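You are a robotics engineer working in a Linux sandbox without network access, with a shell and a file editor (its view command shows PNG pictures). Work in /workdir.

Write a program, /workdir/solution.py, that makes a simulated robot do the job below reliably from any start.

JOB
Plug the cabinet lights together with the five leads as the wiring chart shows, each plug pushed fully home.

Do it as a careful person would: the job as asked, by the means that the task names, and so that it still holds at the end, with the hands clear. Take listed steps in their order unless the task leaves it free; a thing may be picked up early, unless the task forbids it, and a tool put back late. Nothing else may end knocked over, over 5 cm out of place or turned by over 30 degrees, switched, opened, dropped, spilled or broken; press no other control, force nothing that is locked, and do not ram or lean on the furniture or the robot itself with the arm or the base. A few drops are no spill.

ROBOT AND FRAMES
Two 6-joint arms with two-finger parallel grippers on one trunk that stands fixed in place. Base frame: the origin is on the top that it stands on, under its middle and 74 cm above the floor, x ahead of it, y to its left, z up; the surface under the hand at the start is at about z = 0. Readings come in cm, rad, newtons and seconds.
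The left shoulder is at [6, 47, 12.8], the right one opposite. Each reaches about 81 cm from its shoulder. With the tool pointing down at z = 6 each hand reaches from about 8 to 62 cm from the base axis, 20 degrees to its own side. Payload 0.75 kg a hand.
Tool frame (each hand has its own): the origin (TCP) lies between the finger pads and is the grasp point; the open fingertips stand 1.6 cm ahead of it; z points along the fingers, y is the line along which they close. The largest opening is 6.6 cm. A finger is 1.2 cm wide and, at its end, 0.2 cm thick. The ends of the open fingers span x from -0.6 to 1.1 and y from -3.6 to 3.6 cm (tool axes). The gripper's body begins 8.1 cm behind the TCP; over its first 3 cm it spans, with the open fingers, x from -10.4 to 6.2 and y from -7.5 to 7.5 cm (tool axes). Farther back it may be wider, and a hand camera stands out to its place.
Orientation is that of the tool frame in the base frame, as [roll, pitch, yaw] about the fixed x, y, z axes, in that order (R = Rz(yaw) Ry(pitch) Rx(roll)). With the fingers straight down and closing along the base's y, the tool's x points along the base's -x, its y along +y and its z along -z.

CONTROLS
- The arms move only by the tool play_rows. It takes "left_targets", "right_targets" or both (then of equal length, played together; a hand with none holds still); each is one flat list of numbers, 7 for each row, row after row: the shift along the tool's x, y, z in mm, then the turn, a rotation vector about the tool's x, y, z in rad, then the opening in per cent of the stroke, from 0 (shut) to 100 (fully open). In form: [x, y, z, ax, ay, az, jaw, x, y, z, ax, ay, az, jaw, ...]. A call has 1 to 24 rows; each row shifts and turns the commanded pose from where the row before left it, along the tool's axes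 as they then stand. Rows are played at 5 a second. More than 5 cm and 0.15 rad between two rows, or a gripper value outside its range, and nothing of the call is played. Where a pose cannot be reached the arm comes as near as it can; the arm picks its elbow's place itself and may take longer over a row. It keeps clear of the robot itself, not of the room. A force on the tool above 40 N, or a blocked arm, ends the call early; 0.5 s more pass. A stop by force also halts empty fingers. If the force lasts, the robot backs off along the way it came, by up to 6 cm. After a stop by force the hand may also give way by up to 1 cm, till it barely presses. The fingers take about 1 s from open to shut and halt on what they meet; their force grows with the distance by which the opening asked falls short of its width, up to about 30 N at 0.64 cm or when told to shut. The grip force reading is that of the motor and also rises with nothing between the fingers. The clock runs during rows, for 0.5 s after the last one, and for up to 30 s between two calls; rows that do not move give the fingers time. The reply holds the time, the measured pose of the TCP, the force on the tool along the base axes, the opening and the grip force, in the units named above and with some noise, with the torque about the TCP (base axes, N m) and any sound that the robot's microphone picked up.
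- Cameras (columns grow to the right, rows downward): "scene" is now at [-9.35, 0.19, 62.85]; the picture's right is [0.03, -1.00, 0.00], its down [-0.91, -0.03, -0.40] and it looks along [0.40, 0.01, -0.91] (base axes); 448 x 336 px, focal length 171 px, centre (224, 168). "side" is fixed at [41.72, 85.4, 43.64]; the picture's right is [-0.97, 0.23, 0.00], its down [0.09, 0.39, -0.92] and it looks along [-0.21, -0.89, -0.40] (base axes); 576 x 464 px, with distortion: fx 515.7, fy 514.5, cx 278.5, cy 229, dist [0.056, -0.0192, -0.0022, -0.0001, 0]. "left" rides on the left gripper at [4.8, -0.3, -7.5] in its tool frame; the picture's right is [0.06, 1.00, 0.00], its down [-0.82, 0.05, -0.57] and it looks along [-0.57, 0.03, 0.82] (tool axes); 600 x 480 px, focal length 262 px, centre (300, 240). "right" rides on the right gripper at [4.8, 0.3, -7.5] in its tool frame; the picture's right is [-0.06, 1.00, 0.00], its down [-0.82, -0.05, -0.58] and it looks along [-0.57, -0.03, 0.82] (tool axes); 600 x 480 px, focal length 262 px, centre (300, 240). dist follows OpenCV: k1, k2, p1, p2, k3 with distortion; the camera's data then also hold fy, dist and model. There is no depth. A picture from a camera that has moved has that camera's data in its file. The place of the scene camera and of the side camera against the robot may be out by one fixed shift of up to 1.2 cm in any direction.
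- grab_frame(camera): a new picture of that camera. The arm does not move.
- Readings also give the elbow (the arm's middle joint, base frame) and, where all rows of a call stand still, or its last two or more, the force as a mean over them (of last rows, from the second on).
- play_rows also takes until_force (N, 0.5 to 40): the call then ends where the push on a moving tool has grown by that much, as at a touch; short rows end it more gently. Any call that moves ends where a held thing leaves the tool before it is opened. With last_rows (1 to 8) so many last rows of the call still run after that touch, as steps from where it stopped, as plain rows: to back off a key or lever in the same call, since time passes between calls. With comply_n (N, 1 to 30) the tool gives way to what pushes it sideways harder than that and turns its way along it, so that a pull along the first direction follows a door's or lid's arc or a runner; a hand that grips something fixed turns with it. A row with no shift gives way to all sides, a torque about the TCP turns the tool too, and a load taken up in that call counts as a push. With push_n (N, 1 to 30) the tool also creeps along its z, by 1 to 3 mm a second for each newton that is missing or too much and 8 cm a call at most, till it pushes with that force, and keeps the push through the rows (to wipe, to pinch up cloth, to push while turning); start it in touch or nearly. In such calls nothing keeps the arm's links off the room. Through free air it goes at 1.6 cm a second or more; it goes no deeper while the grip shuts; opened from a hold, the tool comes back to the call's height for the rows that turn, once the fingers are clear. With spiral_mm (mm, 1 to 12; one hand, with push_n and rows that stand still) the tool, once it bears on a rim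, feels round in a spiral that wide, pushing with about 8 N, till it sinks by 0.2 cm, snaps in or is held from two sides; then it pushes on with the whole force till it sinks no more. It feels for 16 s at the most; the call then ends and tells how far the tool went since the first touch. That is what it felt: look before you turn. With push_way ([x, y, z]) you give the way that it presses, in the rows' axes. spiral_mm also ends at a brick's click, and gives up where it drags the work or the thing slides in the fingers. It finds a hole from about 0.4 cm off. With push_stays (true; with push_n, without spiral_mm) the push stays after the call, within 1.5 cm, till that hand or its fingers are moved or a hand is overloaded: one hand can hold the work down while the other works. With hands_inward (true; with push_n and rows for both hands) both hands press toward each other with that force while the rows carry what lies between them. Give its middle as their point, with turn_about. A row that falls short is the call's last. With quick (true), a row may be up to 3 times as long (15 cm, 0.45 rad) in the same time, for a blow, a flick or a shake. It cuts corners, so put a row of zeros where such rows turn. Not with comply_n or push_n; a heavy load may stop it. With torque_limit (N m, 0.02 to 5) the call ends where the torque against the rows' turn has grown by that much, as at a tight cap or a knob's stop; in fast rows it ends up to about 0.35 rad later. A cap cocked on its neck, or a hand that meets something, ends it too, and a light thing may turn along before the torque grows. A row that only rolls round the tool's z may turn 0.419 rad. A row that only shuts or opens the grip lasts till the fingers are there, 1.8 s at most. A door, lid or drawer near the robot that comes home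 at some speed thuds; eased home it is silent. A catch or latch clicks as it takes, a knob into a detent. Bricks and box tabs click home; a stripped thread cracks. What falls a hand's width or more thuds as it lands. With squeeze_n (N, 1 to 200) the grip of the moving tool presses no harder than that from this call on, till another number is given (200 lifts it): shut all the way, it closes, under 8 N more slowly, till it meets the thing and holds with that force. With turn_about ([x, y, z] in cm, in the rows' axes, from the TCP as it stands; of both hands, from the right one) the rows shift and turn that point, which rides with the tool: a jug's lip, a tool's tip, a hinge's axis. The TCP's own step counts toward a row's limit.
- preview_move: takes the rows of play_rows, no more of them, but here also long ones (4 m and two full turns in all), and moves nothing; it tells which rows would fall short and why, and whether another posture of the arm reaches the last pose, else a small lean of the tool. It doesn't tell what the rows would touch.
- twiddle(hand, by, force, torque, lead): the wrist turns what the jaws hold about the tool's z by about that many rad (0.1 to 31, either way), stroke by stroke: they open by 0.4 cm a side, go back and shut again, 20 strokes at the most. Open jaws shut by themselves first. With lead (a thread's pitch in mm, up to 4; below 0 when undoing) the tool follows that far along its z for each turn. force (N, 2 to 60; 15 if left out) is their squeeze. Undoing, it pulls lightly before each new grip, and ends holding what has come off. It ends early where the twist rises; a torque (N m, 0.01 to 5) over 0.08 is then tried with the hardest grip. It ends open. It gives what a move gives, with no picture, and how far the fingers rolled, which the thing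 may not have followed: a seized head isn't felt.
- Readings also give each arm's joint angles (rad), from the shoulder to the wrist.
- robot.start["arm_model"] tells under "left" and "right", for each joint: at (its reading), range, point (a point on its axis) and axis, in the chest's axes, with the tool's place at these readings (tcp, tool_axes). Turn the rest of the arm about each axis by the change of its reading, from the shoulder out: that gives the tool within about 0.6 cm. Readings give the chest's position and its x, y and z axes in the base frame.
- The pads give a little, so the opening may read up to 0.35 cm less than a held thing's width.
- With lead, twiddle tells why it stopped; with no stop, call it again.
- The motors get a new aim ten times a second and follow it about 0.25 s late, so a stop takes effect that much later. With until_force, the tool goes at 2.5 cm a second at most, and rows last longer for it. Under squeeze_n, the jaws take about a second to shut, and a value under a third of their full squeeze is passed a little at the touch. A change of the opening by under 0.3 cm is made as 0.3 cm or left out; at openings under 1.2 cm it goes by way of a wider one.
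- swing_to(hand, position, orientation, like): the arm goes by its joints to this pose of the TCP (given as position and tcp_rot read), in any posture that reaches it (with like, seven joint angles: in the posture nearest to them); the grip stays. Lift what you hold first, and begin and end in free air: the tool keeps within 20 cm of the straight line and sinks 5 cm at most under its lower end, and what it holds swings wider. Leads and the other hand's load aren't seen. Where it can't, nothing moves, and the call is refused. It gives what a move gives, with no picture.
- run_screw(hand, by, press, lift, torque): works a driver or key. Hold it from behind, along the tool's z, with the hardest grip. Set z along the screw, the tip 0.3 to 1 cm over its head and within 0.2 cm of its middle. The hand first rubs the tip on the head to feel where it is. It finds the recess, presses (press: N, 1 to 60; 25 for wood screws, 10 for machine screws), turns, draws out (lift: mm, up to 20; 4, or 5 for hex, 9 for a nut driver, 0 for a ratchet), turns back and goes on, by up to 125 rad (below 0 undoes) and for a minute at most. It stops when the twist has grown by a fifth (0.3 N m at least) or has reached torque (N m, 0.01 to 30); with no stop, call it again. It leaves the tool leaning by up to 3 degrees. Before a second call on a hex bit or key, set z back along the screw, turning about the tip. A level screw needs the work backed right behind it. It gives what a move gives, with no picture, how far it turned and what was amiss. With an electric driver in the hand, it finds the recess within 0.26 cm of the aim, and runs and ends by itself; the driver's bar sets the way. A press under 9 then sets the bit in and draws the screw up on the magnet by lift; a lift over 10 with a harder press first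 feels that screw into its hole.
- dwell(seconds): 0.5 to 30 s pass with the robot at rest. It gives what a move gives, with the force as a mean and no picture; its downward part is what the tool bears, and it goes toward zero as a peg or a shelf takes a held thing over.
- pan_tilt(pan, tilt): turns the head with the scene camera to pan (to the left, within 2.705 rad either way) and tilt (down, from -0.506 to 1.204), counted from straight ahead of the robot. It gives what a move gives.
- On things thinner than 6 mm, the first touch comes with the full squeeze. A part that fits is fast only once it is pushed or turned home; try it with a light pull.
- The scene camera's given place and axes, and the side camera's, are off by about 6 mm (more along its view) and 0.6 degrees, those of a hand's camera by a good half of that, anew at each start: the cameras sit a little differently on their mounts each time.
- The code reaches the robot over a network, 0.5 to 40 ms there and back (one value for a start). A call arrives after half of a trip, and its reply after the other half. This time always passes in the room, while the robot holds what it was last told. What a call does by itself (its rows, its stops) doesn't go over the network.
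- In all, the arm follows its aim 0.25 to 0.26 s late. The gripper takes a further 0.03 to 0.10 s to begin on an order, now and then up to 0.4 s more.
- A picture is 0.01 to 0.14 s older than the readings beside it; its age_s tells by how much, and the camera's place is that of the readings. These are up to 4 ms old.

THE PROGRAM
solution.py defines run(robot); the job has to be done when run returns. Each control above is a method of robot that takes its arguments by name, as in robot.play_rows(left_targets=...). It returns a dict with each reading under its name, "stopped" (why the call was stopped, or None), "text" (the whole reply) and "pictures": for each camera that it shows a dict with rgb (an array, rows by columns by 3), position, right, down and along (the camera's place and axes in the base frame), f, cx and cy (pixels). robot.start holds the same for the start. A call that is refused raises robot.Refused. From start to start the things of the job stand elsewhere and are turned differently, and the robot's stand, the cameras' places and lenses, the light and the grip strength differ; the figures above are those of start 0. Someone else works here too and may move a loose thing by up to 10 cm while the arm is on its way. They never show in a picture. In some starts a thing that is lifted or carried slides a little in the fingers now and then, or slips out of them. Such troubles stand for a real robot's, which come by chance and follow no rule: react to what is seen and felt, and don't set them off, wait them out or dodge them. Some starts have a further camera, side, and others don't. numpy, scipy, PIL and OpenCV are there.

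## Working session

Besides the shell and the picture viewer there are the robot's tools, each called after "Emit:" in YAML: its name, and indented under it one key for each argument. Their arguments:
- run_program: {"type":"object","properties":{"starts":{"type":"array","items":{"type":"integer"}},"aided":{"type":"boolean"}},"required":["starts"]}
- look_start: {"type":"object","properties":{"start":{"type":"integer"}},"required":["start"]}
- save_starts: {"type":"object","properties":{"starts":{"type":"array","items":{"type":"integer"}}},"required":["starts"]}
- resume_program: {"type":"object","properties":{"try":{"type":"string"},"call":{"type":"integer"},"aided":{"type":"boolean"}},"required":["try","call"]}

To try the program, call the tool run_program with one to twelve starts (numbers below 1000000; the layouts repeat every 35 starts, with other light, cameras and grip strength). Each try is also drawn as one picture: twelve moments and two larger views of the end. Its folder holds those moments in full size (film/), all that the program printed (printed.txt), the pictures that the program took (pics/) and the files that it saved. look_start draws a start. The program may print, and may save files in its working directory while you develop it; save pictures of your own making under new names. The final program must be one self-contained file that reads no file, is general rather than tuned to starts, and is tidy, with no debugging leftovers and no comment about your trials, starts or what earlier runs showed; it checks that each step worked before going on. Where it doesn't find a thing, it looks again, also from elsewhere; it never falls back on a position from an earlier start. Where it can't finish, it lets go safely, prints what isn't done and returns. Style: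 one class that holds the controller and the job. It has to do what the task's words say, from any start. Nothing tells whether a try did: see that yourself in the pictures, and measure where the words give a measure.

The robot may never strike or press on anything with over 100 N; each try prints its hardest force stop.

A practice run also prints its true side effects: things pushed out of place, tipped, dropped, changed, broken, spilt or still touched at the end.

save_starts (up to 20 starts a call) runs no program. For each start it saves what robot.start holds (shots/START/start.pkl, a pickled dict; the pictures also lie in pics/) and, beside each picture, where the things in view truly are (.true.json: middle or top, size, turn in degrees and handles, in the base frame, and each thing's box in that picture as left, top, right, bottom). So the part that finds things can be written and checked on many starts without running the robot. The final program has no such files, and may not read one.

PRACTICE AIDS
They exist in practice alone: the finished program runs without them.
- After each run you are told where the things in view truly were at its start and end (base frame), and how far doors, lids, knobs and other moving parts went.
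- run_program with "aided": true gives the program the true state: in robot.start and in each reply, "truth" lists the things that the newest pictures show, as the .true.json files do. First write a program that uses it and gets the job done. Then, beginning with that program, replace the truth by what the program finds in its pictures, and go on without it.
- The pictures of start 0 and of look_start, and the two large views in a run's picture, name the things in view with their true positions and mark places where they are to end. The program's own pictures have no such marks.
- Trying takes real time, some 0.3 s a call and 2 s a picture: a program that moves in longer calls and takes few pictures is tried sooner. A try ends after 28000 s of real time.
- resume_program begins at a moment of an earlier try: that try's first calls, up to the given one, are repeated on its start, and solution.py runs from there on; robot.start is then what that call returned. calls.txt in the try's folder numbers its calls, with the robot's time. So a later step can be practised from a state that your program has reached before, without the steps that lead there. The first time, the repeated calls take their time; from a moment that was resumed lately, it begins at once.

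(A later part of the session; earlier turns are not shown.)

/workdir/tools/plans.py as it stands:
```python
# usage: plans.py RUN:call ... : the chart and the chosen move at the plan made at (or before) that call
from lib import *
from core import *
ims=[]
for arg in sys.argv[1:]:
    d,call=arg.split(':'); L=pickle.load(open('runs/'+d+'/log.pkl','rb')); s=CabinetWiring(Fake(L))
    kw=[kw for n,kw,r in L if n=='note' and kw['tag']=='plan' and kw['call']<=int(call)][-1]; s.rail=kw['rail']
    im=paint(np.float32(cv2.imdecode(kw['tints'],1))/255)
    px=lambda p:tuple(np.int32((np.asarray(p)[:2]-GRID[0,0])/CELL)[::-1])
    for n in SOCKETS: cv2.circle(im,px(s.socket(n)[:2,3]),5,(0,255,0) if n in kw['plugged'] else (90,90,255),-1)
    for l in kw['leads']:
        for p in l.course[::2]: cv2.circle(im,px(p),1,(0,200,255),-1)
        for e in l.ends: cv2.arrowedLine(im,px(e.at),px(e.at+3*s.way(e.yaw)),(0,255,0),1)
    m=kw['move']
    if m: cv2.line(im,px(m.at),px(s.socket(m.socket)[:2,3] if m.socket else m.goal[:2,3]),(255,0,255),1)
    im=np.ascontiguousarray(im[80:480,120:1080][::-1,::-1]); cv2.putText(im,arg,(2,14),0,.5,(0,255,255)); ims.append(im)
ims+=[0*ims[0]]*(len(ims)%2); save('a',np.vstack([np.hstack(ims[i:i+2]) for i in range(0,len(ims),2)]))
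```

Emit:
run_program:
  starts: [0,1,2,3,4,5,6,7,8,9,10,11]
  aided: true

```text
start 0: the program ran to its end; ended at 983 s after 927 calls; force stops 0; side effects: none; picture: runs/019_start0/film.png
truly, at the start (base frame, cm): red lead middle [17.3, 19.4, 0.3]; red plug middle [12.0, 31.3, 0.6], turned -55.0 degrees; red plug middle [22.7, 7.4, 0.6], turned -80.0 degrees; yellow lead middle [15.0, -19.7, 0.3]; yellow plug middle [13.0, -6.8, 0.6], turned -70.0 degrees; yellow plug middle [17.5, -32.5, 0.6], turned -75.0 degrees; white lead middle [16.2, -7.6, 0.3]; white plug middle [18.5, 12.2, 0.6], turned -93.0 degrees; white plug middle [9.6, -26.2, 0.6], turned -118.0 degrees; white lead middle [24.1, 21.1, 0.2]; white plug middle [24.4, 41.1, 0.6], turned -88.0 degrees; white plug middle [23.8, 1.0, 0.6], turned -89.0 degrees; white lead middle [30.2, -0.2, 0.2]; white plug middle [30.6, 19.9, 0.6], turned -88.0 degrees; white plug middle [29.7, -20.3, 0.6], turned -94.0 degrees; wiring chart middle [58.2, -3.7, 13.3], turned -96.0 degrees
truly, at the end (base frame, cm): red lead middle [26.5, 20.4, 2.2]; red plug middle [33.7, 23.0, 3.4], turned 18.0 degrees; red plug middle [33.7, 17.5, 3.4], turned -152.0 degrees; yellow lead middle [26.4, 11.4, 2.5]; yellow plug middle [33.6, 13.5, 3.4], turned 13.0 degrees; yellow plug middle [33.7, 8.5, 3.4], turned -99.0 degrees; white lead middle [28.2, -16.2, 1.5]; white plug middle [33.6, -3.5, 3.4], turned 28.0 degrees; white plug middle [33.6, -26.5, 3.3], turned 178.0 degrees; white lead middle [23.5, -2.6, 1.4]; white plug middle [33.7, 4.5, 3.4], turned -7.0 degrees; white plug middle [33.7, -10.5, 3.4], turned -171.0 degrees; white lead middle [27.2, -6.0, 1.9]; white plug middle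 [33.7, 0.5, 3.4], turned 98.0 degrees; white plug middle [33.6, -18.5, 3.4], turned -90.0 degrees; thirty-two amp breaker middle [20.5, -74.7, 3.9], turned -90.0 degrees
plugged 10 calls 927
cpu 102

start 1: the program ran to its end; ended at 1394 s after 1271 calls; force stops 0; side effects: none; picture: runs/019_start1/film.png
truly, at the start (base frame, cm): red lead middle [14.1, 17.0, 0.3]; red plug middle [15.3, 30.1, 0.6], turned -84.0 degrees; red plug middle [13.0, 4.0, 0.6], turned -92.0 degrees; yellow lead middle [21.9, -22.1, 0.5]; yellow plug middle [17.6, -9.8, 0.9], turned -26.0 degrees; yellow plug middle [25.9, -34.6, 0.6], turned -130.0 degrees; white lead middle [18.2, -10.1, 0.2]; white plug middle [22.2, 9.6, 0.6], turned -95.0 degrees; white plug middle [14.1, -29.7, 0.6], turned -102.0 degrees; white lead middle [25.7, 23.2, 0.2]; white plug middle [23.4, 43.1, 0.6], turned -81.0 degrees; white plug middle [27.9, 3.2, 0.6], turned -88.0 degrees; white lead middle [29.7, 0.9, 0.2]; white plug middle [30.0, 21.0, 0.6], turned -88.0 degrees; white plug middle [29.4, -19.2, 0.6], turned -93.0 degrees; wiring chart middle [59.6, 4.6, 13.3], turned -84.0 degrees
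truly, at the end (base frame, cm): red lead middle [26.3, 20.0, 2.7]; red plug middle [33.7, 23.0, 3.4], turned 71.0 degrees; red plug middle [33.6, 17.5, 3.4], turned -26.0 degrees; yellow lead middle [26.4, 11.4, 2.9]; yellow plug middle [33.7, 13.5, 3.4], turned 89.0 degrees; yellow plug middle [33.7, 8.5, 3.4], turned 90.0 degrees; white lead middle [24.6, -14.1, 1.5]; white plug middle [33.7, -3.5, 3.4], turned 52.0 degrees; white plug middle [33.5, -26.5, 3.4], turned -84.0 degrees; white lead middle [23.2, -4.4, 1.6]; white plug middle [33.7, 0.5, 3.4], turned 47.0 degrees; white plug middle [33.7, -10.5, 3.4], turned -180.0 degrees; white lead middle [31.0, -7.5, 1.4]; white plug middle [33.7, 4.5, 3.4], turned 91.0 degrees; white plug middle [33.7, -18.5, 3.4], turned -3.0 degrees; thirty-two amp breaker middle [20.5, -74.7, 3.9], turned -90.0 degrees
plugged 10 calls 1271
cpu 183

start 2: the program ran to its end; ended at 1662 s after 1579 calls; force stops 3, the hardest at 46 N; side effects: none; picture: runs/019_start2/film.png
truly, at the start (base frame, cm): red lead middle [22.6, 28.9, 0.3]; red plug middle [23.3, 42.0, 0.6], turned -82.0 degrees; red plug middle [21.9, 15.9, 0.6], turned -90.0 degrees; yellow lead middle [14.6, -7.4, 0.4]; yellow plug middle [8.5, 4.1, 0.6], turned -56.0 degrees; yellow plug middle [19.1, -19.7, 0.6], turned 150.0 degrees; white lead middle [11.1, -6.6, 0.2]; white plug middle [15.6, 13.0, 0.6], turned -90.0 degrees; white plug middle [5.7, -25.9, 0.6], turned -104.0 degrees; white lead middle [27.9, 18.9, 0.2]; white plug middle [27.8, 39.0, 0.6], turned -87.0 degrees; white plug middle [28.1, -1.2, 0.6], turned -94.0 degrees; white lead middle [30.1, 5.6, 0.2]; white plug middle [30.7, 25.7, 0.6], turned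 -89.0 degrees; white plug middle [29.4, -14.4, 0.6], turned -95.0 degrees; wiring chart middle [61.0, 8.9, 13.3], turned -88.0 degrees
truly, at the end (base frame, cm): red lead middle [26.4, 24.9, 2.3]; red plug middle [33.6, 28.0, 3.4], turned -33.0 degrees; red plug middle [33.6, 22.5, 3.3], turned -178.0 degrees; yellow lead middle [29.3, 11.8, 3.5]; yellow plug middle [33.6, 18.4, 3.4], turned -90.0 degrees; yellow plug middle [33.6, 13.5, 3.4], turned 55.0 degrees; white lead middle [25.9, -4.1, 2.0]; white plug middle [33.7, 5.5, 3.4], turned -58.0 degrees; white plug middle [33.7, -13.5, 3.4], turned 78.0 degrees; white lead middle [26.4, -2.2, 1.9]; white plug middle [33.6, 9.4, 3.4], turned -26.0 degrees; white plug middle [33.7, -5.5, 3.4], turned 117.0 degrees; white lead middle [29.7, -11.1, 1.9]; white plug middle [33.5, 1.5, 3.4], turned 70.0 degrees; white plug middle [33.7, -21.5, 3.4], turned 91.0 degrees; thirty-two amp breaker middle [20.5, -69.7, 3.9], turned -90.0 degrees
plugged 10 calls 1579
cpu 182

start 3: the program ran to its end; ended at 1102 s after 1031 calls; force stops 0; side effects: none; picture: runs/019_start3/film.png
truly, at the start (base frame, cm): red lead middle [20.3, 26.8, 0.3]; red plug middle [18.8, 39.8, 0.6], turned -72.0 degrees; red plug middle [21.9, 13.8, 0.6], turned -81.0 degrees; yellow lead middle [15.2, -15.9, 0.3]; yellow plug middle [13.4, -2.9, 0.6], turned -75.0 degrees; yellow plug middle [17.1, -28.8, 0.6], turned -81.0 degrees; white lead middle [23.9, -18.3, 0.2]; white plug middle [22.0, 1.6, 0.6], turned -79.0 degrees; white plug middle [25.9, -38.3, 0.6], turned -88.0 degrees; white lead middle [21.8, 8.9, 0.2]; white plug middle [24.5, 28.8, 0.6], turned -95.0 degrees; white plug middle [19.2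, -11.0, 0.6], turned -102.0 degrees; white lead middle [28.7, 2.0, 0.2]; white plug middle [28.4, 22.1, 0.6], turned -86.0 degrees; white plug middle [29.0, -18.1, 0.6], turned -92.0 degrees; wiring chart middle [55.7, -3.5, 13.3], turned -90.0 degrees
truly, at the end (base frame, cm): red lead middle [26.7, 18.7, 3.6]; red plug middle [33.6, 23.0, 3.4], turned 13.0 degrees; red plug middle [33.5, 17.5, 3.4], turned -162.0 degrees; yellow lead middle [26.3, 10.4, 2.7]; yellow plug middle [33.7, 13.5, 3.4], turned -9.0 degrees; yellow plug middle [33.5, 8.4, 3.4], turned 39.0 degrees; white lead middle [24.6, -15.1, 1.7]; white plug middle [33.6, -3.5, 3.4], turned -73.0 degrees; white plug middle [33.7, -26.5, 3.4], turned 75.0 degrees; white lead middle [23.9, -4.3, 1.7]; white plug middle [33.6, 4.5, 3.4], turned -2.0 degrees; white plug middle [33.5, -10.5, 3.4], turned 95.0 degrees; white lead middle [24.1, -8.4, 1.3]; white plug middle [33.7, 0.5, 3.4], turned 177.0 degrees; white plug middle [33.6, -18.5, 3.4], turned 39.0 degrees; thirty-two amp breaker middle [20.5, -74.7, 3.9], turned -90.0 degrees
plugged 10 calls 1031
cpu 136

start 4: the program ran to its end; ended at 1499 s after 1363 calls; force stops 0; side effects: none; picture: runs/019_start4/film.png
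truly, at the start (base frame, cm): red lead middle [7.4, 20.0, 0.3]; red plug middle [6.1, 33.0, 0.6], turned -73.0 degrees; red plug middle [8.7, 7.0, 0.6], turned -82.0 degrees; yellow lead middle [24.8, -23.4, 0.3]; yellow plug middle [20.0, -11.2, 0.6], turned -58.0 degrees; yellow plug middle [27.9, -36.0, 0.6], turned -73.0 degrees; white lead middle [26.3, -14.8, 0.6]; white plug middle [28.1, 5.2, 0.6], turned 177.0 degrees; white plug middle [23.2, -34.7, 0.6], turned -18.0 degrees; white lead middle [20.3, 22.3, 0.2]; white plug middle [25.6, 41.7, 0.6], turned -102.0 degrees; white plug middle [15.0, 2.9, 0.6], turned -110.0 degrees; white lead middle [25.8, -2.4, 0.2]; white plug middle [24.9, 17.6, 0.6], turned -87.0 degrees; white plug middle [27.6, -22.2, 0.6], turned -81.0 degrees; wiring chart middle [52.6, 5.6, 13.3], turned -96.0 degrees
truly, at the end (base frame, cm): red lead middle [25.4, 15.5, 3.3]; red plug middle [28.6, 23.0, 3.5], turned 172.0 degrees; red plug middle [23.9, 2.9, 3.5], turned -11.0 degrees; yellow lead middle [21.6, 9.5, 3.2]; yellow plug middle [28.7, 13.5, 3.4], turned 32.0 degrees; yellow plug middle [28.6, 8.5, 3.4], turned -167.0 degrees; white lead middle [17.3, -8.3, 1.4]; white plug middle [23.4, 4.9, 0.7], turned 88.0 degrees; white plug middle [28.7, -18.5, 3.4], turned 36.0 degrees; white lead middle [26.0, 2.3, 2.7]; white plug middle [25.9, 21.4, 1.0], turned -171.0 degrees; white plug middle [28.6, -10.5, 3.4], turned -163.0 degrees; white lead middle [20.7, 3.7, 2.3]; white plug middle [28.5, 0.6, 3.3], turned -47.0 degrees; white plug middle [28.6, 4.6, 3.4], turned 87.0 degrees; blank module middle [28.5, -77.2, 3.6], turned -90.0 degrees
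Not done: the white lead from splitter C to light C.
Not done: the red lead from driver OUT to sensor IN.
plugged 7 calls 1363
cpu 161

start 5: the program ran to its end; ended at 954 s after 826 calls; force stops 0; side effects: none; picture: runs/019_start5/film.png
truly, at the start (base frame, cm): red lead middle [10.7, 8.1, 0.3]; red plug middle [12.2, 21.1, 0.6], turned -85.0 degrees; red plug middle [9.2, -4.9, 0.6], turned -94.0 degrees; yellow lead middle [21.6, -26.1, 0.3]; yellow plug middle [23.1, -13.1, 0.6], turned -95.0 degrees; yellow plug middle [20.4, -39.1, 0.6], turned -92.0 degrees; white lead middle [25.9, -16.5, 0.2]; white plug middle [26.2, 3.5, 0.6], turned -86.0 degrees; white plug middle [27.1, -36.6, 0.6], turned -92.0 degrees; white lead middle [24.6, 12.6, 0.2]; white plug middle [29.2, 32.2, 0.6], turned -102.0 degrees; white plug middle [19.9, -6.9, 0.6], turned -104.0 degrees; white lead middle [26.5, -2.5, 0.4]; white plug middle [26.2, 17.4, 1.0], turned 175.0 degrees; white plug middle [23.5, -22.2, 0.6], turned -103.0 degrees; wiring chart middle [52.6, -12.0, 13.3], turned -89.0 degrees
truly, at the end (base frame, cm): red lead middle [10.7, 8.1, 0.3]; red plug middle [12.2, 21.1, 0.6], turned -83.0 degrees; red plug middle [9.2, -4.9, 0.6], turned -91.0 degrees; yellow lead middle [21.9, 4.4, 5.9]; yellow plug middle [28.7, 3.5, 3.4], turned -99.0 degrees; yellow plug middle [25.9, 7.7, 1.8], turned -6.0 degrees; white lead middle [24.2, -6.3, 1.8]; white plug middle [22.5, 12.8, 1.2], turned -97.0 degrees; white plug middle [25.5, -25.9, 0.6], turned -1.0 degrees; white lead middle [24.2, 11.2, 1.5]; white plug middle [29.3, 29.3, 0.6], turned 155.0 degrees; white plug middle [20.2, -6.6, 0.6], turned -29.0 degrees; white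 lead middle [26.1, -3.8, 0.3]; white plug middle [28.3, 16.2, 0.6], turned -104.0 degrees; white plug middle [23.7, -23.7, 0.7], turned -101.0 degrees; wiring chart middle [52.6, -12.0, 13.3], turned -89.0 degrees
Not done: the white lead from splitter A to light A.
Not done: the white lead from splitter B to light B.
Not done: the white lead from splitter C to light C.
Not done: the yellow lead from sensor OUT to splitter IN.
Not done: the red lead from driver OUT to sensor IN.
plugged 1 calls 826
cpu 182

start 6: the program ran to its end; ended at 1184 s after 1158 calls; force stops 0; side effects: none; picture: runs/019_start6/film.png
truly, at the start (base frame, cm): red lead middle [11.6, 12.5, 0.3]; red plug middle [8.9, 25.3, 0.6], turned -75.0 degrees; red plug middle [14.4, -0.3, 0.6], turned -77.0 degrees; yellow lead middle [26.2, -19.8, 0.3]; yellow plug middle [25.0, -6.8, 0.6], turned -77.0 degrees; yellow plug middle [27.6, -32.8, 0.6], turned -84.0 degrees; white lead middle [9.7, -11.1, 0.2]; white plug middle [15.5, 8.1, 0.6], turned 38.0 degrees; white plug middle [3.9, -30.3, 0.6], turned -113.0 degrees; white lead middle [28.6, 26.5, 0.2]; white plug middle [30.3, 46.5, 0.6], turned -92.0 degrees; white plug middle [26.9, 6.5, 0.6], turned -99.0 degrees; white lead middle [30.3, 3.7, 0.2]; white plug middle [30.0, 23.7, 0.6], turned -86.0 degrees; white plug middle [30.5, -16.4, 0.6], turned -92.0 degrees; wiring chart middle [56.6, 5.0, 13.3], turned -88.0 degrees
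truly, at the end (base frame, cm): red lead middle [27.7, 20.7, 2.3]; red plug middle [33.7, 23.0, 3.4], turned -107.0 degrees; red plug middle [33.5, 17.5, 3.5], turned 179.0 degrees; yellow lead middle [27.5, 8.7, 2.8]; yellow plug middle [33.7, 8.5, 3.5], turned -180.0 degrees; yellow plug middle [33.6, 13.5, 3.4], turned 139.0 degrees; white lead middle [27.4, -7.0, 2.2]; white plug middle [33.7, 4.5, 3.4], turned -88.0 degrees; white plug middle [33.7, -10.5, 3.5], turned 18.0 degrees; white lead middle [24.8, -14.0, 1.8]; white plug middle [33.6, -26.5, 3.4], turned 90.0 degrees; white plug middle [33.6, -3.5, 3.4], turned -31.0 degrees; white lead middle [23.9, -8.9, 1.7]; white plug middle [33.7, 0.5, 3.4], turned -32.0 degrees; white plug middle [33.7, -18.5, 3.4], turned 127.0 degrees; thirty-two amp breaker middle [20.5, -74.7, 3.9], turned -90.0 degrees
The plug in sensor IN wasn't heard to snap home.
plugged 10 calls 1158
cpu 134

start 7: the program ran to its end; ended at 1049 s after 1012 calls; force stops 0; side effects: none; picture: runs/019_start7/film.png
truly, at the start (base frame, cm): red lead middle [20.0, 10.0, 0.4]; red plug middle [20.9, 23.0, 0.6], turned -91.0 degrees; red plug middle [18.3, -2.9, 0.6], turned -107.0 degrees; yellow lead middle [30.9, -26.6, 0.3]; yellow plug middle [26.1, -14.5, 0.6], turned -61.0 degrees; yellow plug middle [35.7, -38.8, 0.6], turned -68.0 degrees; white lead middle [12.4, -9.9, 0.2]; white plug middle [12.7, 9.9, 0.6], turned -86.0 degrees; white plug middle [7.9, -29.3, 0.6], turned -107.0 degrees; white lead middle [20.2, 16.4, 0.2]; white plug middle [15.7, 35.9, 0.6], turned -75.0 degrees; white plug middle [23.9, -3.2, 0.6], turned -81.0 degrees; white lead middle [31.0, -3.2, 0.2]; white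 plug middle [29.9, 16.8, 0.6], turned -84.0 degrees; white plug middle [32.0, -23.3, 0.6], turned -89.0 degrees; wiring chart middle [58.3, 9.9, 13.3], turned -83.0 degrees
truly, at the end (base frame, cm): red lead middle [26.3, 19.9, 2.5]; red plug middle [33.6, 23.0, 3.3], turned 1.0 degrees; red plug middle [33.6, 17.5, 3.4], turned 146.0 degrees; yellow lead middle [26.6, 11.2, 1.8]; yellow plug middle [33.6, 8.5, 3.4], turned 50.0 degrees; yellow plug middle [33.6, 13.5, 3.4], turned 177.0 degrees; white lead middle [27.7, -7.1, 2.1]; white plug middle [33.6, 4.5, 3.4], turned 167.0 degrees; white plug middle [33.6, -10.5, 3.4], turned -149.0 degrees; white lead middle [24.5, -9.9, 1.7]; white plug middle [33.6, 0.5, 3.4], turned -23.0 degrees; white plug middle [33.6, -18.5, 3.4], turned 4.0 degrees; white lead middle [25.2, -14.9, 1.1]; white plug middle [33.7, -3.5, 3.4], turned -59.0 degrees; white plug middle [33.6, -26.5, 3.5], turned -11.0 degrees; thirty-two amp breaker middle [20.5, -74.7, 3.9], turned -90.0 degrees
plugged 10 calls 1012
cpu 120

start 8: the program ran to its end; ended at 1528 s after 1509 calls; force stops 0; side effects: none; picture: runs/019_start8/film.png
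truly, at the start (base frame, cm): red lead middle [9.5, 10.8, 0.3]; red plug middle [8.2, 23.8, 0.6], turned -73.0 degrees; red plug middle [10.8, -2.3, 0.6], turned -82.0 degrees; yellow lead middle [20.6, -17.2, 0.3]; yellow plug middle [17.7, -4.5, 0.6], turned -70.0 degrees; yellow plug middle [23.7, -29.9, 0.6], turned -76.0 degrees; white lead middle [24.5, -14.2, 0.2]; white plug middle [19.8, 5.3, 0.6], turned -71.0 degrees; white plug middle [29.2, -33.7, 0.6], turned -80.0 degrees; white lead middle [25.7, 14.8, 0.2]; white plug middle [27.0, 34.9, 0.6], turned -91.0 degrees; white plug middle [24.3, -5.2, 0.6], turned -98.0 degrees; white lead middle [29.6, -0.3, 0.2]; white plug middle [29.1, 19.8, 0.6], turned -85.0 degrees; white plug middle [30.1, -20.4, 0.6], turned -91.0 degrees; wiring chart middle [59.5, 0.4, 13.3], turned -85.0 degrees
truly, at the end (base frame, cm): red lead middle [26.5, 19.4, 2.3]; red plug middle [33.6, 23.0, 3.4], turned -23.0 degrees; red plug middle [33.5, 17.5, 3.5], turned 22.0 degrees; yellow lead middle [24.6, 9.2, 3.2]; yellow plug middle [33.7, 8.5, 3.4], turned 87.0 degrees; yellow plug middle [16.2, 5.1, 1.1], turned -89.0 degrees; white lead middle [24.6, -15.1, 1.8]; white plug middle [33.6, -3.5, 3.4], turned 45.0 degrees; white plug middle [33.7, -26.5, 3.4], turned 167.0 degrees; white lead middle [23.6, -4.0, 1.4]; white plug middle [33.6, 4.5, 3.3], turned -6.0 degrees; white plug middle [33.7, -10.5, 3.4], turned -149.0 degrees; white lead middle [25.3, -6.7, 1.3]; white plug middle [33.7, 0.5, 3.4], turned -158.0 degrees; white plug middle [33.6, -18.5, 3.4], turned -153.0 degrees; thirty-two amp breaker middle [20.5, -74.7, 3.9], turned -90.0 degrees
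Not done: the yellow lead from sensor OUT to splitter IN.
plugged 9 calls 1509
cpu 134

start 9: the program ran to its end; ended at 1497 s after 1401 calls; force stops 5, the hardest at 40 N; side effects: none; picture: runs/019_start9/film.png
truly, at the start (base frame, cm): red lead middle [10.9, 18.3, 0.3]; red plug middle [16.0, 30.3, 0.6], turned -101.0 degrees; red plug middle [5.9, 6.2, 0.6], turned -110.0 degrees; yellow lead middle [18.8, -24.3, 0.3]; yellow plug middle [25.2, -12.9, 0.6], turned -112.0 degrees; yellow plug middle [12.6, -35.8, 0.6], turned -118.0 degrees; white lead middle [9.0, -6.4, 0.2]; white plug middle [13.2, 13.2, 0.6], turned -97.0 degrees; white plug middle [4.8, -26.0, 0.6], turned -106.0 degrees; white lead middle [32.7, 27.0, 0.2]; white plug middle [32.8, 47.1, 0.6], turned -87.0 degrees; white plug middle [32.5, 6.9, 0.6], turned -95.0 degrees; white lead middle [30.1, 1.2, 0.2]; white plug middle [30.0, 21.3, 0.6], turned -87.0 degrees; white plug middle [30.1, -18.9, 0.6], turned -92.0 degrees; wiring chart middle [61.9, -2.3, 13.3], turned -94.0 degrees
truly, at the end (base frame, cm): red lead middle [26.4, 20.1, 2.4]; red plug middle [33.7, 23.0, 3.4], turned 68.0 degrees; red plug middle [33.6, 17.5, 3.4], turned -112.0 degrees; yellow lead middle [28.5, 7.0, 4.4]; yellow plug middle [33.5, 13.4, 3.4], turned -111.0 degrees; yellow plug middle [33.6, 8.4, 3.4], turned 72.0 degrees; white lead middle [28.6, -8.5, 2.9]; white plug middle [33.5, 4.5, 3.4], turned -55.0 degrees; white plug middle [33.6, -10.5, 3.4], turned 15.0 degrees; white lead middle [27.8, -15.4, 2.0]; white plug middle [33.6, -3.6, 3.5], turned 92.0 degrees; white plug middle [33.6, -26.5, 3.4], turned -82.0 degrees; white lead middle [26.7, -6.3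, 2.0]; white plug middle [33.6, 0.5, 3.4], turned 136.0 degrees; white plug middle [33.7, -18.5, 3.4], turned -130.0 degrees; thirty-two amp breaker middle [20.5, -74.7, 3.9], turned -90.0 degrees
plugged 10 calls 1401
cpu 156

start 10: the program ran to its end; ended at 878 s after 842 calls; force stops 0; side effects: none; picture: runs/019_start10/film.png
truly, at the start (base frame, cm): red lead middle [9.3, 14.9, 0.3]; red plug middle [7.8, 27.9, 0.6], turned -65.0 degrees; red plug middle [11.5, 2.0, 0.6], turned -73.0 degrees; yellow lead middle [25.7, -23.3, 0.3]; yellow plug middle [24.6, -10.3, 0.6], turned -78.0 degrees; yellow plug middle [27.0, -36.3, 0.6], turned -84.0 degrees; white lead middle [14.0, -9.9, 0.2]; white plug middle [13.4, 10.1, 0.6], turned -79.0 degrees; white plug middle [15.0, -30.0, 0.6], turned -87.0 degrees; white lead middle [19.3, 16.6, 0.2]; white plug middle [14.8, 36.2, 0.6], turned -74.0 degrees; white plug middle [23.7, -3.0, 0.6], turned -81.0 degrees; white lead middle [26.3, 4.4, 0.2]; white plug middle [23.5, 24.3, 0.6], turned -79.0 degrees; white plug middle [29.1, -15.5, 0.6], turned -85.0 degrees; wiring chart middle [62.6, 4.5, 13.3], turned -92.0 degrees
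truly, at the end (base frame, cm): red lead middle [27.8, 20.9, 2.2]; red plug middle [33.6, 23.0, 3.4], turned 159.0 degrees; red plug middle [33.5, 17.5, 3.4], turned -179.0 degrees; yellow lead middle [26.4, 11.4, 2.7]; yellow plug middle [33.7, 13.5, 3.4], turned -153.0 degrees; yellow plug middle [33.6, 8.5, 3.4], turned 81.0 degrees; white lead middle [24.5, -15.0, 2.1]; white plug middle [33.6, -3.5, 3.4], turned -40.0 degrees; white plug middle [33.5, -26.5, 3.5], turned 2.0 degrees; white lead middle [23.5, -3.1, 1.7]; white plug middle [33.7, 4.5, 3.4], turned -96.0 degrees; white plug middle [33.6, -10.5, 3.4], turned 7.0 degrees; white lead middle [23.8, -8.8, 1.6]; white plug middle [33.7, 0.5, 3.4], turned -28.0 degrees; white plug middle [33.6, -18.5, 3.4], turned 144.0 degrees; thirty-two amp breaker middle [20.5, -74.7, 3.9], turned -90.0 degrees
plugged 10 calls 842
cpu 113

start 11: the program ran to its end; ended at 862 s after 842 calls; force stops 0; side effects: none; picture: runs/019_start11/film.png
truly, at the start (base frame, cm): red lead middle [11.4, 18.2, 0.3]; red plug middle [13.3, 31.1, 0.6], turned -87.0 degrees; red plug middle [9.6, 5.2, 0.6], turned -95.0 degrees; yellow lead middle [16.2, -16.5, 0.3]; yellow plug middle [13.1, -3.8, 0.6], turned -69.0 degrees; yellow plug middle [19.4, -29.2, 0.6], turned -75.0 degrees; white lead middle [8.7, -6.5, 0.2]; white plug middle [13.1, 13.1, 0.6], turned -97.0 degrees; white plug middle [4.3, -26.1, 0.6], turned -106.0 degrees; white lead middle [21.5, 11.6, 0.2]; white plug middle [17.2, 31.2, 0.6], turned -74.0 degrees; white plug middle [25.9, -8.0, 0.6], turned -82.0 degrees; white lead middle [29.1, -1.8, 0.2]; white plug middle [27.6, 18.2, 0.6], turned -83.0 degrees; white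 plug middle [30.5, -21.8, 0.6], turned -88.0 degrees; wiring chart middle [55.5, 7.3, 13.3], turned -92.0 degrees
truly, at the end (base frame, cm): red lead middle [26.4, 20.0, 2.6]; red plug middle [33.7, 23.0, 3.4], turned 25.0 degrees; red plug middle [33.7, 17.5, 3.4], turned -32.0 degrees; yellow lead middle [26.3, 10.7, 2.9]; yellow plug middle [33.6, 13.5, 3.4], turned 72.0 degrees; yellow plug middle [33.6, 8.5, 3.5], turned -1.0 degrees; white lead middle [28.4, -7.9, 1.7]; white plug middle [33.7, 4.5, 3.4], turned 73.0 degrees; white plug middle [33.5, -10.5, 3.4], turned 175.0 degrees; white lead middle [23.9, -9.8, 1.7]; white plug middle [33.6, 0.5, 3.4], turned 62.0 degrees; white plug middle [33.6, -18.5, 3.4], turned -2.0 degrees; white lead middle [28.3, -13.0, 1.1]; white plug middle [33.7, -3.5, 3.4], turned 19.0 degrees; white plug middle [33.6, -26.5, 3.4], turned 51.0 degrees; thirty-two amp breaker middle [20.5, -74.7, 3.9], turned -90.0 degrees
plugged 10 calls 842
cpu 93
```

```bash
cd /workdir && ./py tools/rep.py 1 runs/019_start1 runs/019_start4 runs/019_start5 runs/019_start8
```

```text
== runs/019_start1
cal 0.16 
c61 [w2 w4 w5 y2 r1] r w (28,3,-80°) >lig A P(22N 0.86) 
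c136 [w?26 w-1 w1 y1 r-2] l w (30,23,92°) >SHIFT along 6 turn 0 to [13  9] 
c205 [w-0 w4 w8 y1 r-2] l w (11,12,-160°) >spl A z1.44 p30 
c240 [w1 w2 w8 y1 r-2] l w (11,12,-155°) >spl A z1.48 p29 
c275 [w0 w1 w6 y2 r-2] l w (11,12,-155°) >spl A z1.35 p33 
c310 [w-0 w1 w5 y1 r-2] l w (11,12,-160°) >spl A z1.39 p32 
c345 [w1 w1 w8 y2 r-2] l w (11,12,-155°) >SHIFT along 6 turn 0 to [22 -3] CLASP-FAIL(c361) TAKE_CORD-FAIL(c361) SHIFT-FAIL(c361) 
c390 [w0 w1 w9 y1 r-2] l w (11,14,-180°) >spl A z1.38 p30 P(15N 0.68) 
c470 [w0 w?27 y1 r-2] r w (15,-30,-100°) >lig C lean(-0.2, 0, 0.0) P(25N 0.69 MISS c513) wiggle:0 wiggle:0 wiggle:1 push_home:1 
c579 [w10 w?28 y3 r-2] l y (20,-9,110°) >SHIFT along 0 turn 3 to [25 27] SHIFT-FAIL(c579) 
c606 [w7 w7 y1 r-2] r w (27,-15,-115°) >SHIFT along 0 turn 3 to [ 19 -27] 
c658 [w7 w?28 y1 r-2] r y (20,-9,110°) >SHIFT along 4 turn 0 to [ 13 -12] CARRY-FAIL(c677) LAY_DOWN-FAIL(c677) SHIFT-FAIL(c677) 
c705 [w6 w?27 y4 r-2] r w (22,6,70°) >spl C high P(15N 0.81) 
c773 [w?27 y1 r-2] l w (22,19,70°) >spl B P(18N 0.83) 
c844 [w13 y0 r-2] r w (19,-25,-130°) >lig B P(18N 0.90) 
c922 [y1 r-2] l r (15,30,85°) >driUT lean(0, -0.25, 0.0) P(18N 0.88) 
c994 [y0 r8] l r (15,8,-120°) >senIN P(15N 0.78) 
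c1063 [y1] l y (19,-10,115°) >SHIFT along 0 turn 3 to [25 33] 
c1126 [y5] l y (19,8,-110°) >splIN P(20N 0.94) 
c1199 [y6] l y (22,27,80°) >senUT P(18N 0.83) 
c1270 [] none plugged 10 
   moves 20 clean 6 time 1394
== runs/019_start4
cal 0.16 
c61 [w4 w4 w4 y4 r1] l y (20,-11,110°) >SHIFT along 0 turn 3 to [19 27] 
c123 [w0 w2 w5 y7 r-3] l y (19,27,100°) >senUT P(18N 0.73) 
c195 [w2 w2 w2 y4 r-2] l y (22,-4,-60°) >splIN STOP[stopped in row 1 (left h] P(22N 0.47) 
c269 [w1 w2 w3 r-2] l w (25,18,90°) >spl B STOP[stopped in row 1 (left h] P(18N 0.26) 
c341 [w1 w2 w7 r-3] r w (28,-22,-85°) >SHIFT along 11 turn 0 to [13 -9] 
c406 [w?26 w1 w2 r-3] r w (19,-27,-65°) >SHIFT along 4 turn 3 to [ 13 -15] 
c457 [w2 w3 w?25 r-2] l w (27,-0,-15°) >SHIFT along 4 turn 0 to [22 18] CARRY-FAIL(c476) LAY_DOWN-FAIL(c476) SHIFT-FAIL(c476) 
c504 [w2 w3 w?30 r-2] r w (8,-23,-90°) >lig B lean(0, 0, 0.2) P(12N 0.82) 
c575 [w1 w?29 r-3] r w (27,1,-5°) >SHIFT along 4 turn 0 to [ 13 -15] CARRY-FAIL(c595) LAY_DOWN-FAIL(c595) SHIFT-FAIL(c595) 
c623 [w1 w?27 r-2] r w (26,2,-10°) >SHIFT along 5 turn 0 to [ 13 -18] CARRY-FAIL(c648) LAY_DOWN-FAIL(c648) SHIFT-FAIL(c648) 
c676 [w2 w?30 r-2] r w (15,3,-105°) >lig A lean(0, 0, -0.2) P(10N 0.72) 
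c757 [w17 w?29 r-2] l w (22,-1,25°) >spl A z0.87 p13 P(12N 0.90) 
c823 [w?30 r-2] l r (9,7,-85°) >SHIFT along 0 turn 0 to [22  0] 
c875 [w?29 r4] l r (11,24,115°) >driUT lean(0, 0, 0.2) P(15N 0.63) 
c958 [w?30 r?42] l r (6,23,180°) >SHIFT along 4 turn 0 to [13 21] TAKE_CORD-FAIL(c963) SHIFT-FAIL(c963) 
c992 [w?30 r?42] l r (6,21,-175°) >SHIFT along 4 turn 0 to [13 24] TAKE_CORD-FAIL(c997) SHIFT-FAIL(c997) 
c1026 [w?30 r?42] l r (6,25,175°) >SHIFT along 4 turn 0 to [13 21] TAKE_CORD-FAIL(c1031) SHIFT-FAIL(c1031) 
c1060 [w?30 r?42] l r (6,23,180°) >SHIFT along 6 turn 0 to [16 24] TAKE_CORD-FAIL(c1065) SHIFT-FAIL(c1065) 
c1094 [w?30 r?42] l r (6,21,-175°) >SHIFT along 6 turn 0 to [16 21] TAKE_CORD-FAIL(c1099) SHIFT-FAIL(c1099) 
c1128 [w?31 r?42] l r (6,25,175°) >SHIFT along 7 turn 0 to [19 24] TAKE_CORD-FAIL(c1133) SHIFT-FAIL(c1133) 
c1162 [w?31 r?42] l r (6,23,180°) >SHIFT along 8 turn 0 to [22 24] TAKE_CORD-FAIL(c1167) SHIFT-FAIL(c1167) 
c1196 [w23 r?42] l r (6,21,-175°) >SHIFT along 10 turn 0 to [22 21] TAKE_CORD-FAIL(c1201) SHIFT-FAIL(c1201) 
c1230 [w?31 r?42] l r (6,25,175°) >SHIFT along 10 turn 3 to [22 27] TAKE_CORD-FAIL(c1234) SHIFT-FAIL(c1234) 
c1262 [w?30 r?42] l r (6,23,180°) >SHIFT along 11 turn 0 to [22 18] TAKE_CORD-FAIL(c1267) SHIFT-FAIL(c1267) 
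c1296 [w?30 r?42] l r (6,21,-175°) >SHIFT along 12 turn 0 to [25 18] TAKE_CORD-FAIL(c1301) SHIFT-FAIL(c1301) 
c1330 [w?31 r?42] l r (6,25,175°) >SHIFT along 12 turn 3 to [25 27] TAKE_CORD-FAIL(c1334) SHIFT-FAIL(c1334) 
   moves 25 clean 1 time 1498
== runs/019_start5
cal 0.14 
c61 [w3 w4 w6 y2 r0] l w (26,3,85°) >SHIFT along 0 turn 3 to [13  6] 
c115 [w0 w3 w4 y1 r-3] r y (23,-13,85°) >splIN high P(12N 0.82) 
c185 [w2 w3 w4 y7 r-2] r y (18,-16,-85°) >senUT roll STOP[stopped in row 2 (right ] P(15N 0.37 MISS c227) STOP[stopped in row 4 (right ] STOP[stopped in row 3 (right ] STOP[stopped in row 4 (right ] wiggle:0 CLASP-FAIL(c241) push_home:0 
c270 [w1 w2 w4 y?30 r-3] l w (18,9,100°) >SHIFT along 0 turn 3 to [13  9] z0.76 p6 
c319 [w1 w2 w4 y?30 r-2] l y (34,10,20°) >SHIFT along 12 turn 0 to [25 -3] CLASP-FAIL(c334) TAKE_CORD-FAIL(c334) SHIFT-FAIL(c334) 
c362 [w0 w2 w2 y20 r-3] l y (29,8,0°) >senUT insp None 
c398 [w1 w1 w2 y?30 r-3] l y (34,7,-9°) >SHIFT along 12 turn 0 to [22  6] CLASP-FAIL(c413) TAKE_CORD-FAIL(c413) SHIFT-FAIL(c413) 
c441 [w1 w1 w3 y26 r-2] l y (28,9,0°) >senUT insp None 
c477 [w1 w2 w2 y17 r-2] l y (29,8,-5°) >senUT insp None 
c513 [w1 w1 w2 y16 r-3] l y (29,8,-5°) >senUT lean(0, -0.25, 0.0) insp None 
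c549 [w1 w1 w2 y22 r-2] l y (28,9,0°) >SHIFT along 6 turn 0 to [22  3] CLASP-FAIL(c564) TAKE_CORD-FAIL(c564) SHIFT-FAIL(c564) 
c592 [w1 w1 w2 y17 r-3] l y (29,8,0°) >senUT insp None 
c628 [w1 w1 w2 y17 r-3] l y (29,8,-5°) >senUT lean(0, -0.25, 0.0) insp None 
c664 [w1 w2 w2 y?30 r-2] l y (34,9,-1°) >SHIFT along 14 turn 3 to [25  6] CARRY-FAIL(c689) LAY_DOWN-FAIL(c689) SHIFT-FAIL(c689) 
c717 [w4 w9 w14 y19 r-3] l y (26,7,25°) >senUT lean(0, 0, -0.2) z1.88 p50 
c753 [w0 w4 w10 y15 r-3] l y (26,7,30°) >senUT lean(-0.2, 0, 0.0) high z1.89 p51 
c789 [w1 w24 w?30 y17 r-2] l y (26,8,25°) >senUT z1.81 p51 
c825 [w1 w5 w15 y15 r-2] l y (26,7,25°) >senUT lean(0, 0, -0.2) 
   moves 17 clean 1 time 954
== runs/019_start8
cal 0.15 
c61 [w2 w2 w3 y7 r0] r w (24,-6,-95°) >lig A P(12N 0.94) 
c131 [w-1 w0 w7 y4 r-2] l w (25,22,75°) >spl A P(18N 0.85) 
c201 [w-1 w1 y5 r-3] r w (29,-21,-90°) >lig B P(12N 0.91) 
c270 [w0 w8 y5 r-3] l w (29,14,70°) >spl B STOP[stopped in row 1 (left h] P(18N 0.46) 
c340 [w1 y4 r-3] r w (28,-35,-75°) >lig C P(18N 0.86) 
c410 [w7 y8 r-3] r w (19,6,95°) >spl C P(18N 0.79) 
c481 [y5 r-3] l r (8,24,95°) >driUT lean(0, 0, -0.2) P(18N 0.81) 
c554 [y5 r8] l r (14,7,-120°) >senIN P(25N 0.85 MISS c596) P(25N 0.92 MISS c617) P(10N 0.14 MISS c631) 
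c678 [y5 r8] l r (19,9,-95°) >senIN P(25N 0.84 MISS c721) P(25N 0.84 MISS c742) P(25N 0.84 MISS c763) 
c810 [y5 r4] l r (21,10,-95°) >senIN P(15N 0.90) 
c880 [y5] r y (23,-31,-70°) >SHIFT along 0 turn 0 to [25 -3] 
c937 [y4] r y (9,5,95°) >splIN lean(0.2, 0, 0.0) roll STOP[stopped in row 2 (right ] P(15N 0.35) 
c1010 [y8] l y (30,-7,-30°) >SHIFT along 6 turn 0 to [25  9] 
c1068 [y?34] l y (26,22,29°) >SHIFT along 4 turn 0 to [19 15] TAKE_CORD-FAIL(c1072) SHIFT-FAIL(c1072) 
c1100 [y?33] l y (28,21,13°) >SHIFT along 6 turn 3 to [25 12] TAKE_CORD-FAIL(c1105) SHIFT-FAIL(c1105) 
c1133 [y?34] l y (27,21,16°) >SHIFT along 8 turn 0 to [22  3] TAKE_CORD-FAIL(c1137) SHIFT-FAIL(c1137) 
c1165 [y?34] l y (26,22,32°) >SHIFT along 12 turn 3 to [25  6] TAKE_CORD-FAIL(c1169) SHIFT-FAIL(c1169) 
c1197 [y?33] l y (28,21,13°) >SHIFT along 14 turn 3 to [25 -3] TAKE_CORD-FAIL(c1201) SHIFT-FAIL(c1201) 
c1229 [y?34] l y (27,21,16°) >SHIFT along 4 turn 0 to [19 15] TAKE_CORD-FAIL(c1233) SHIFT-FAIL(c1233) 
c1261 [y?34] l y (26,22,27°) >SHIFT along 4 turn 0 to [19 15] TAKE_CORD-FAIL(c1265) SHIFT-FAIL(c1265) 
c1293 [y?33] l y (28,21,16°) >SHIFT along 6 turn 3 to [25 12] TAKE_CORD-FAIL(c1298) SHIFT-FAIL(c1298) 
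c1326 [y?34] l y (27,21,16°) >SHIFT along 8 turn 0 to [22  3] TAKE_CORD-FAIL(c1330) SHIFT-FAIL(c1330) 
c1358 [y?34] l y (26,22,29°) >SHIFT along 12 turn 3 to [25  6] TAKE_CORD-FAIL(c1362) SHIFT-FAIL(c1362) 
c1390 [y?33] l y (28,21,16°) >SHIFT along 17 turn 3 to [16 -3] CLASP-FAIL(c1405) TAKE_CORD-FAIL(c1405) SHIFT-FAIL(c1405) 
c1433 [y?34] l y (27,21,15°) >SHIFT along 4 turn 0 to [19 15] TAKE_CORD-FAIL(c1437) SHIFT-FAIL(c1437) 
c1465 [y?34] l y (26,22,26°) >SHIFT along 17 turn 3 to [16 -3] CLASP-FAIL(c1480) TAKE_CORD-FAIL(c1480) SHIFT-FAIL(c1480) 
   moves 25 clean 7 time 1528
```

```bash
cd /workdir && ./py tools/rep.py 0 runs/019_start{0,2,3,6,7,9,10,11}
```

```text
== runs/019_start0
cal 0.16 
c408 [w6 y4 r-2] r w (7,-31,-115°) >SHIFT along 6 turn 3 to [ 13 -18] 
c537 [y3 r-2] l r (11,32,115°) >SHIFT along 6 turn 3 to [25 30] 
c722 [y2] l y (12,-7,95°) >SHIFT along 0 turn 3 to [25 33] 
c926 [] none plugged 10 
   moves 13 clean 10 time 982
== runs/019_start2
cal 0.14 
c61 [w2 w2 w2 y1 r1] l r (22,16,-95°) >SHIFT along 0 turn 0 to [16  0] 
c116 [w-1 w-1 w-1 y-2 r0] l y (8,4,125°) >senUT lean(0.2, 0, 0.0) P(25N 0.79 MISS c172) wiggle:0 wiggle:1 push_home:1 
c225 [w-1 w-1 w1 y7 r-3] l y (30,0,-90°) >splIN high CLASP-FAIL(c243) 
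c344 [w-1 w0 w0 r-3] r w (28,-2,-90°) >lig A STOP[stopped in row 1 (right ] P(20N 0.58) 
c559 [w-1 w13 r-3] l w (31,9,-5°) >SHIFT along 4 turn 0 to [22 -3] CLASP-FAIL(c572) TAKE_CORD-FAIL(c572) SHIFT-FAIL(c572) 
c600 [w-1 w9 r-3] l w (31,9,-10°) >SHIFT along 7 turn 0 to [16 -6] CLASP-FAIL(c613) TAKE_CORD-FAIL(c613) SHIFT-FAIL(c613) 
c641 [w-1 w15 r-3] l w (31,10,10°) >SHIFT along 10 turn 0 to [16 -6] CLASP-FAIL(c654) TAKE_CORD-FAIL(c654) SHIFT-FAIL(c654) 
c682 [w-1 w13 r-3] l w (31,9,-10°) >SHIFT along 12 turn 0 to [16 -6] CARRY-FAIL(c703) LAY_DOWN-FAIL(c703) SHIFT-FAIL(c703) 
c731 [w-1 w9 r-3] l w (31,8,0°) >SHIFT along 19 turn 3 to [19  0] CLASP-FAIL(c745) TAKE_CORD-FAIL(c745) SHIFT-FAIL(c745) 
c773 [w-1 w20 r-3] r w (31,-3,85°) >lig C P(12N -0.01 MISS c812) P(12N -0.00 MISS c827) P(15N -0.02 MISS c843) 
c898 [w?30 w-1 r-3] r w (28,3,77°) >SHIFT along 4 turn 0 to [ 25 -27] STOP[stopped in row 2 (right ] CARRY-FAIL(c923) LAY_DOWN-FAIL(c923) SHIFT-FAIL(c923) 
c951 [w-1 w21 r-3] r w (19,-19,-95°) >lig C P(18N 0.35 MISS c992) P(15N 0.38 MISS c1008) P(18N 0.36 MISS c1025) 
c1218 [w-2 r4] l r (17,11,-115°) >senIN high STOP[stopped in row 1 (left h] CLASP-FAIL(c1235) 
c1264 [w-1 r2] l r (17,11,-115°) >senIN high STOP[stopped in row 1 (left h] CLASP-FAIL(c1281) 
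c1309 [w-1 r0] l r (17,11,-115°) >SHIFT along 4 turn 0 to [25 15] 
c1578 [] none plugged 10 
   moves 23 clean 8 time 1662
== runs/019_start3
cal 0.14 
c61 [w3 w4 w4 y3 r1] l r (23,13,-85°) >SHIFT along 0 turn 0 to [16  3] 
c117 [w-1 w1 w1 y1 r0] l r (20,29,80°) >driUT z0.86 p-0 P(10N -0.01 MISS c154) P(20N 0.80) 
c274 [w1 w1 w1 y2] l w (23,1,95°) >SHIFT along 0 turn 3 to [16  6] 
c402 [w1 w3 w9 y2] l w (25,22,70°) >spl A CARRY-FAIL(c428) 
c456 [w-0 w0 w4 y1] l w (25,21,75°) >spl A z0.82 p-0 P(18N 0.84) 
c807 [y3] l y (14,-4,95°) >SHIFT along 0 turn 3 to [19 27] 
c864 [y5] l y (19,27,85°) >senUT z0.85 p-1 P(15N 0.86) 
c935 [y6] l y (17,-3,-115°) >splIN STOP[stopped in row 1 (left h] P(20N 0.53 MISS c979) STOP[stopped in row 1 (left h] STOP[stopped in row 1 (left h] STOP[stopped in row 1 (left h] wiggle:0 wiggle:1 push_home:1 
c1030 [] none plugged 10 
   moves 14 clean 6 time 1102
== runs/019_start6
cal 0.14 
c61 [w2 w2 w3 y3 r0] l y (25,-7,95°) >SHIFT along 0 turn 0 to [22 30] 
c351 [w-1 w0 y-1 r7] l r (22,8,-110°) >senIN high P(22N 0.40 MISS c393) wiggle:0 wiggle:0 wiggle:0 wiggle:0 push_home:1 
c480 [w-2 w0 y2] r w (27,6,-95°) >lig C 
c507 [w-1 w0 y-1] r w (27,6,-95°) >lig C 
c535 [w-1 w-0 y-1] l w (31,47,85°) >SHIFT along 0 turn 0 to [16 -3] 
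c601 [w-1 w14 y0] r w (20,3,-45°) >lig C P(25N 0.54 MISS c649) P(18N 0.36 MISS c666) P(10N 0.02 MISS c680) 
c1072 [w6] r w (8,-22,-120°) >lig A STOP[stopped in row 1 (right ] P(22N 0.52) 
c1157 [] none plugged 10 
   moves 15 clean 8 time 1184
== runs/019_start7
cal 0.14 
c61 [w1 w2 w4 y1 r0] r y (26,-14,115°) >SHIFT along 0 turn 0 to [ 13 -12] 
c259 [w-1 w-0 w1 y-0] r w (24,-3,-85°) >lig B P(25N 0.52 MISS c305) wiggle:0 wiggle:0 wiggle:1 push_home:1 
c580 [w-0 y-0] r y (31,-31,-45°) >SHIFT along 0 turn 0 to [25  3] 
c711 [w-1 y5] l y (11,2,-140°) >SHIFT along 0 turn 3 to [19  9] 
c764 [w-2 y4] l y (15,6,-130°) >splIN z0.65 p12 P(12N 0.87) 
c835 [w-2] l w (13,10,100°) >spl A lean(0, 0, -0.2) STOP[stopped in row 1 (left h] P(20N 0.71 MISS c879) STOP[stopped in row 3 (left h] STOP[stopped in row 3 (left h] STOP[stopped in row 3 (left h] wiggle:0 STOP[stopped in row 3 (left h] wiggle:1 push_home:1 
c1011 [] none plugged 10 
   moves 13 clean 7 time 1049
== runs/019_start9
cal 0.14 
c61 [w1 w2 w2 y2 r0] l w (32,7,-90°) >SHIFT along 0 turn 0 to [13 -6] 
c120 [w-2 w-1 w3 y-1 r-3] r y (25,-13,60°) >SHIFT along 0 turn 0 to [22  3] 
c247 [w-2 w-1 w-0 y8 r-3] l y (16,-3,-110°) >splIN STOP[stopped in row 1 (left h] P(25N 0.98 MISS c291) STOP[stopped in row 1 (left h] STOP[stopped in row 1 (left h] STOP[stopped in row 1 (left h] wiggle:0 wiggle:1 push_home:1 
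c573 [w-0 w7 r-2] l w (30,17,95°) >spl B STOP[stopped in row 1 (left h] P(20N 0.58) 
c728 [w8 r-3] r w (27,6,80°) >spl C high w1.22 CARRY-FAIL(c752) LAY_DOWN-FAIL(c752) 
c780 [w9 r-2] r w (26,6,85°) >spl C STOP[stopped in row 2 (right ] CARRY-FAIL(c805) 
c833 [w6 r-3] r w (26,6,85°) >spl C STOP[stopped in row 2 (right ] CARRY-FAIL(c858) 
c886 [w6 r-3] l w (26,6,90°) >SHIFT along 4 turn 3 to [22  0] TAKE_CORD-FAIL(c889) SHIFT-FAIL(c889) 
c917 [w6 r-3] r w (26,6,90°) >spl C STOP[stopped in row 2 (right ] CARRY-FAIL(c939) 
c966 [w5 r-3] r w (26,7,90°) >SHIFT along 8 turn 0 to [22 -9] STOP[stopped in row 2 (right ] CARRY-FAIL(c986) LAY_DOWN-FAIL(c986) SHIFT-FAIL(c986) 
c1014 [w9 r-3] r w (26,6,90°) >SHIFT along 13 turn 0 to [ 25 -12] CARRY-FAIL(c1033) LAY_DOWN-FAIL(c1033) SHIFT-FAIL(c1033) 
c1061 [w6 r-2] r w (26,6,85°) >spl C STOP[stopped in row 2 (right ] CARRY-FAIL(c1084) 
c1112 [w9 r-3] r w (26,6,85°) >SHIFT along 11 turn 0 to [22 -9] 
c1160 [w10 r-3] r w (20,2,85°) >spl C STOP[stopped in row 1 (right ] P(20N 0.37 MISS c1203) STOP[stopped in row 3 (right ] STOP[stopped in row 3 (right ] STOP[stopped in row 3 (right ] wiggle:0 STOP[stopped in row 3 (right ] wiggle:1 push_home:1 
c1400 [] none plugged 10 
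   moves 21 clean 7 time 1497
== runs/019_start10
cal 0.13 
c61 [w1 w2 w3 y2 r0] l y (25,-10,95°) >SHIFT along 0 turn 3 to [25 36] 
c841 [] none plugged 10 
   moves 11 clean 10 time 878
== runs/019_start11
cal 0.15 
c61 [w2 w3 w4 y4 r1] l w (17,32,105°) >spl B lean(0, -0.25, 0.0) STOP[stopped in row 1 (left h] P(18N 0.32) 
c425 [w5 y1 r-2] r w (29,8,90°) >spl C lean(0, -0.25, 0.0) STOP[stopped in row 1 (right ] P(20N 0.46) 
c640 [y1] l y (13,-4,105°) >SHIFT along 0 turn 3 to [19 27] 
c841 [] none plugged 10 
   moves 11 clean 8 time 862
```

```bash
cd /workdir && ./py tools/plans.py 019_start1:136 019_start1:205 019_start1:390 019_start1:470 019_start1:579 019_start1:658 019_start1:705 019_start1:773 && cp tmp/a.png tmp/b.png && ./py tools/plans.py 019_start4:341 019_start4:406 019_start4:504 019_start4:676 019_start4:757 019_start4:823 019_start4:875 019_start4:958
```

```text
(no output)
```

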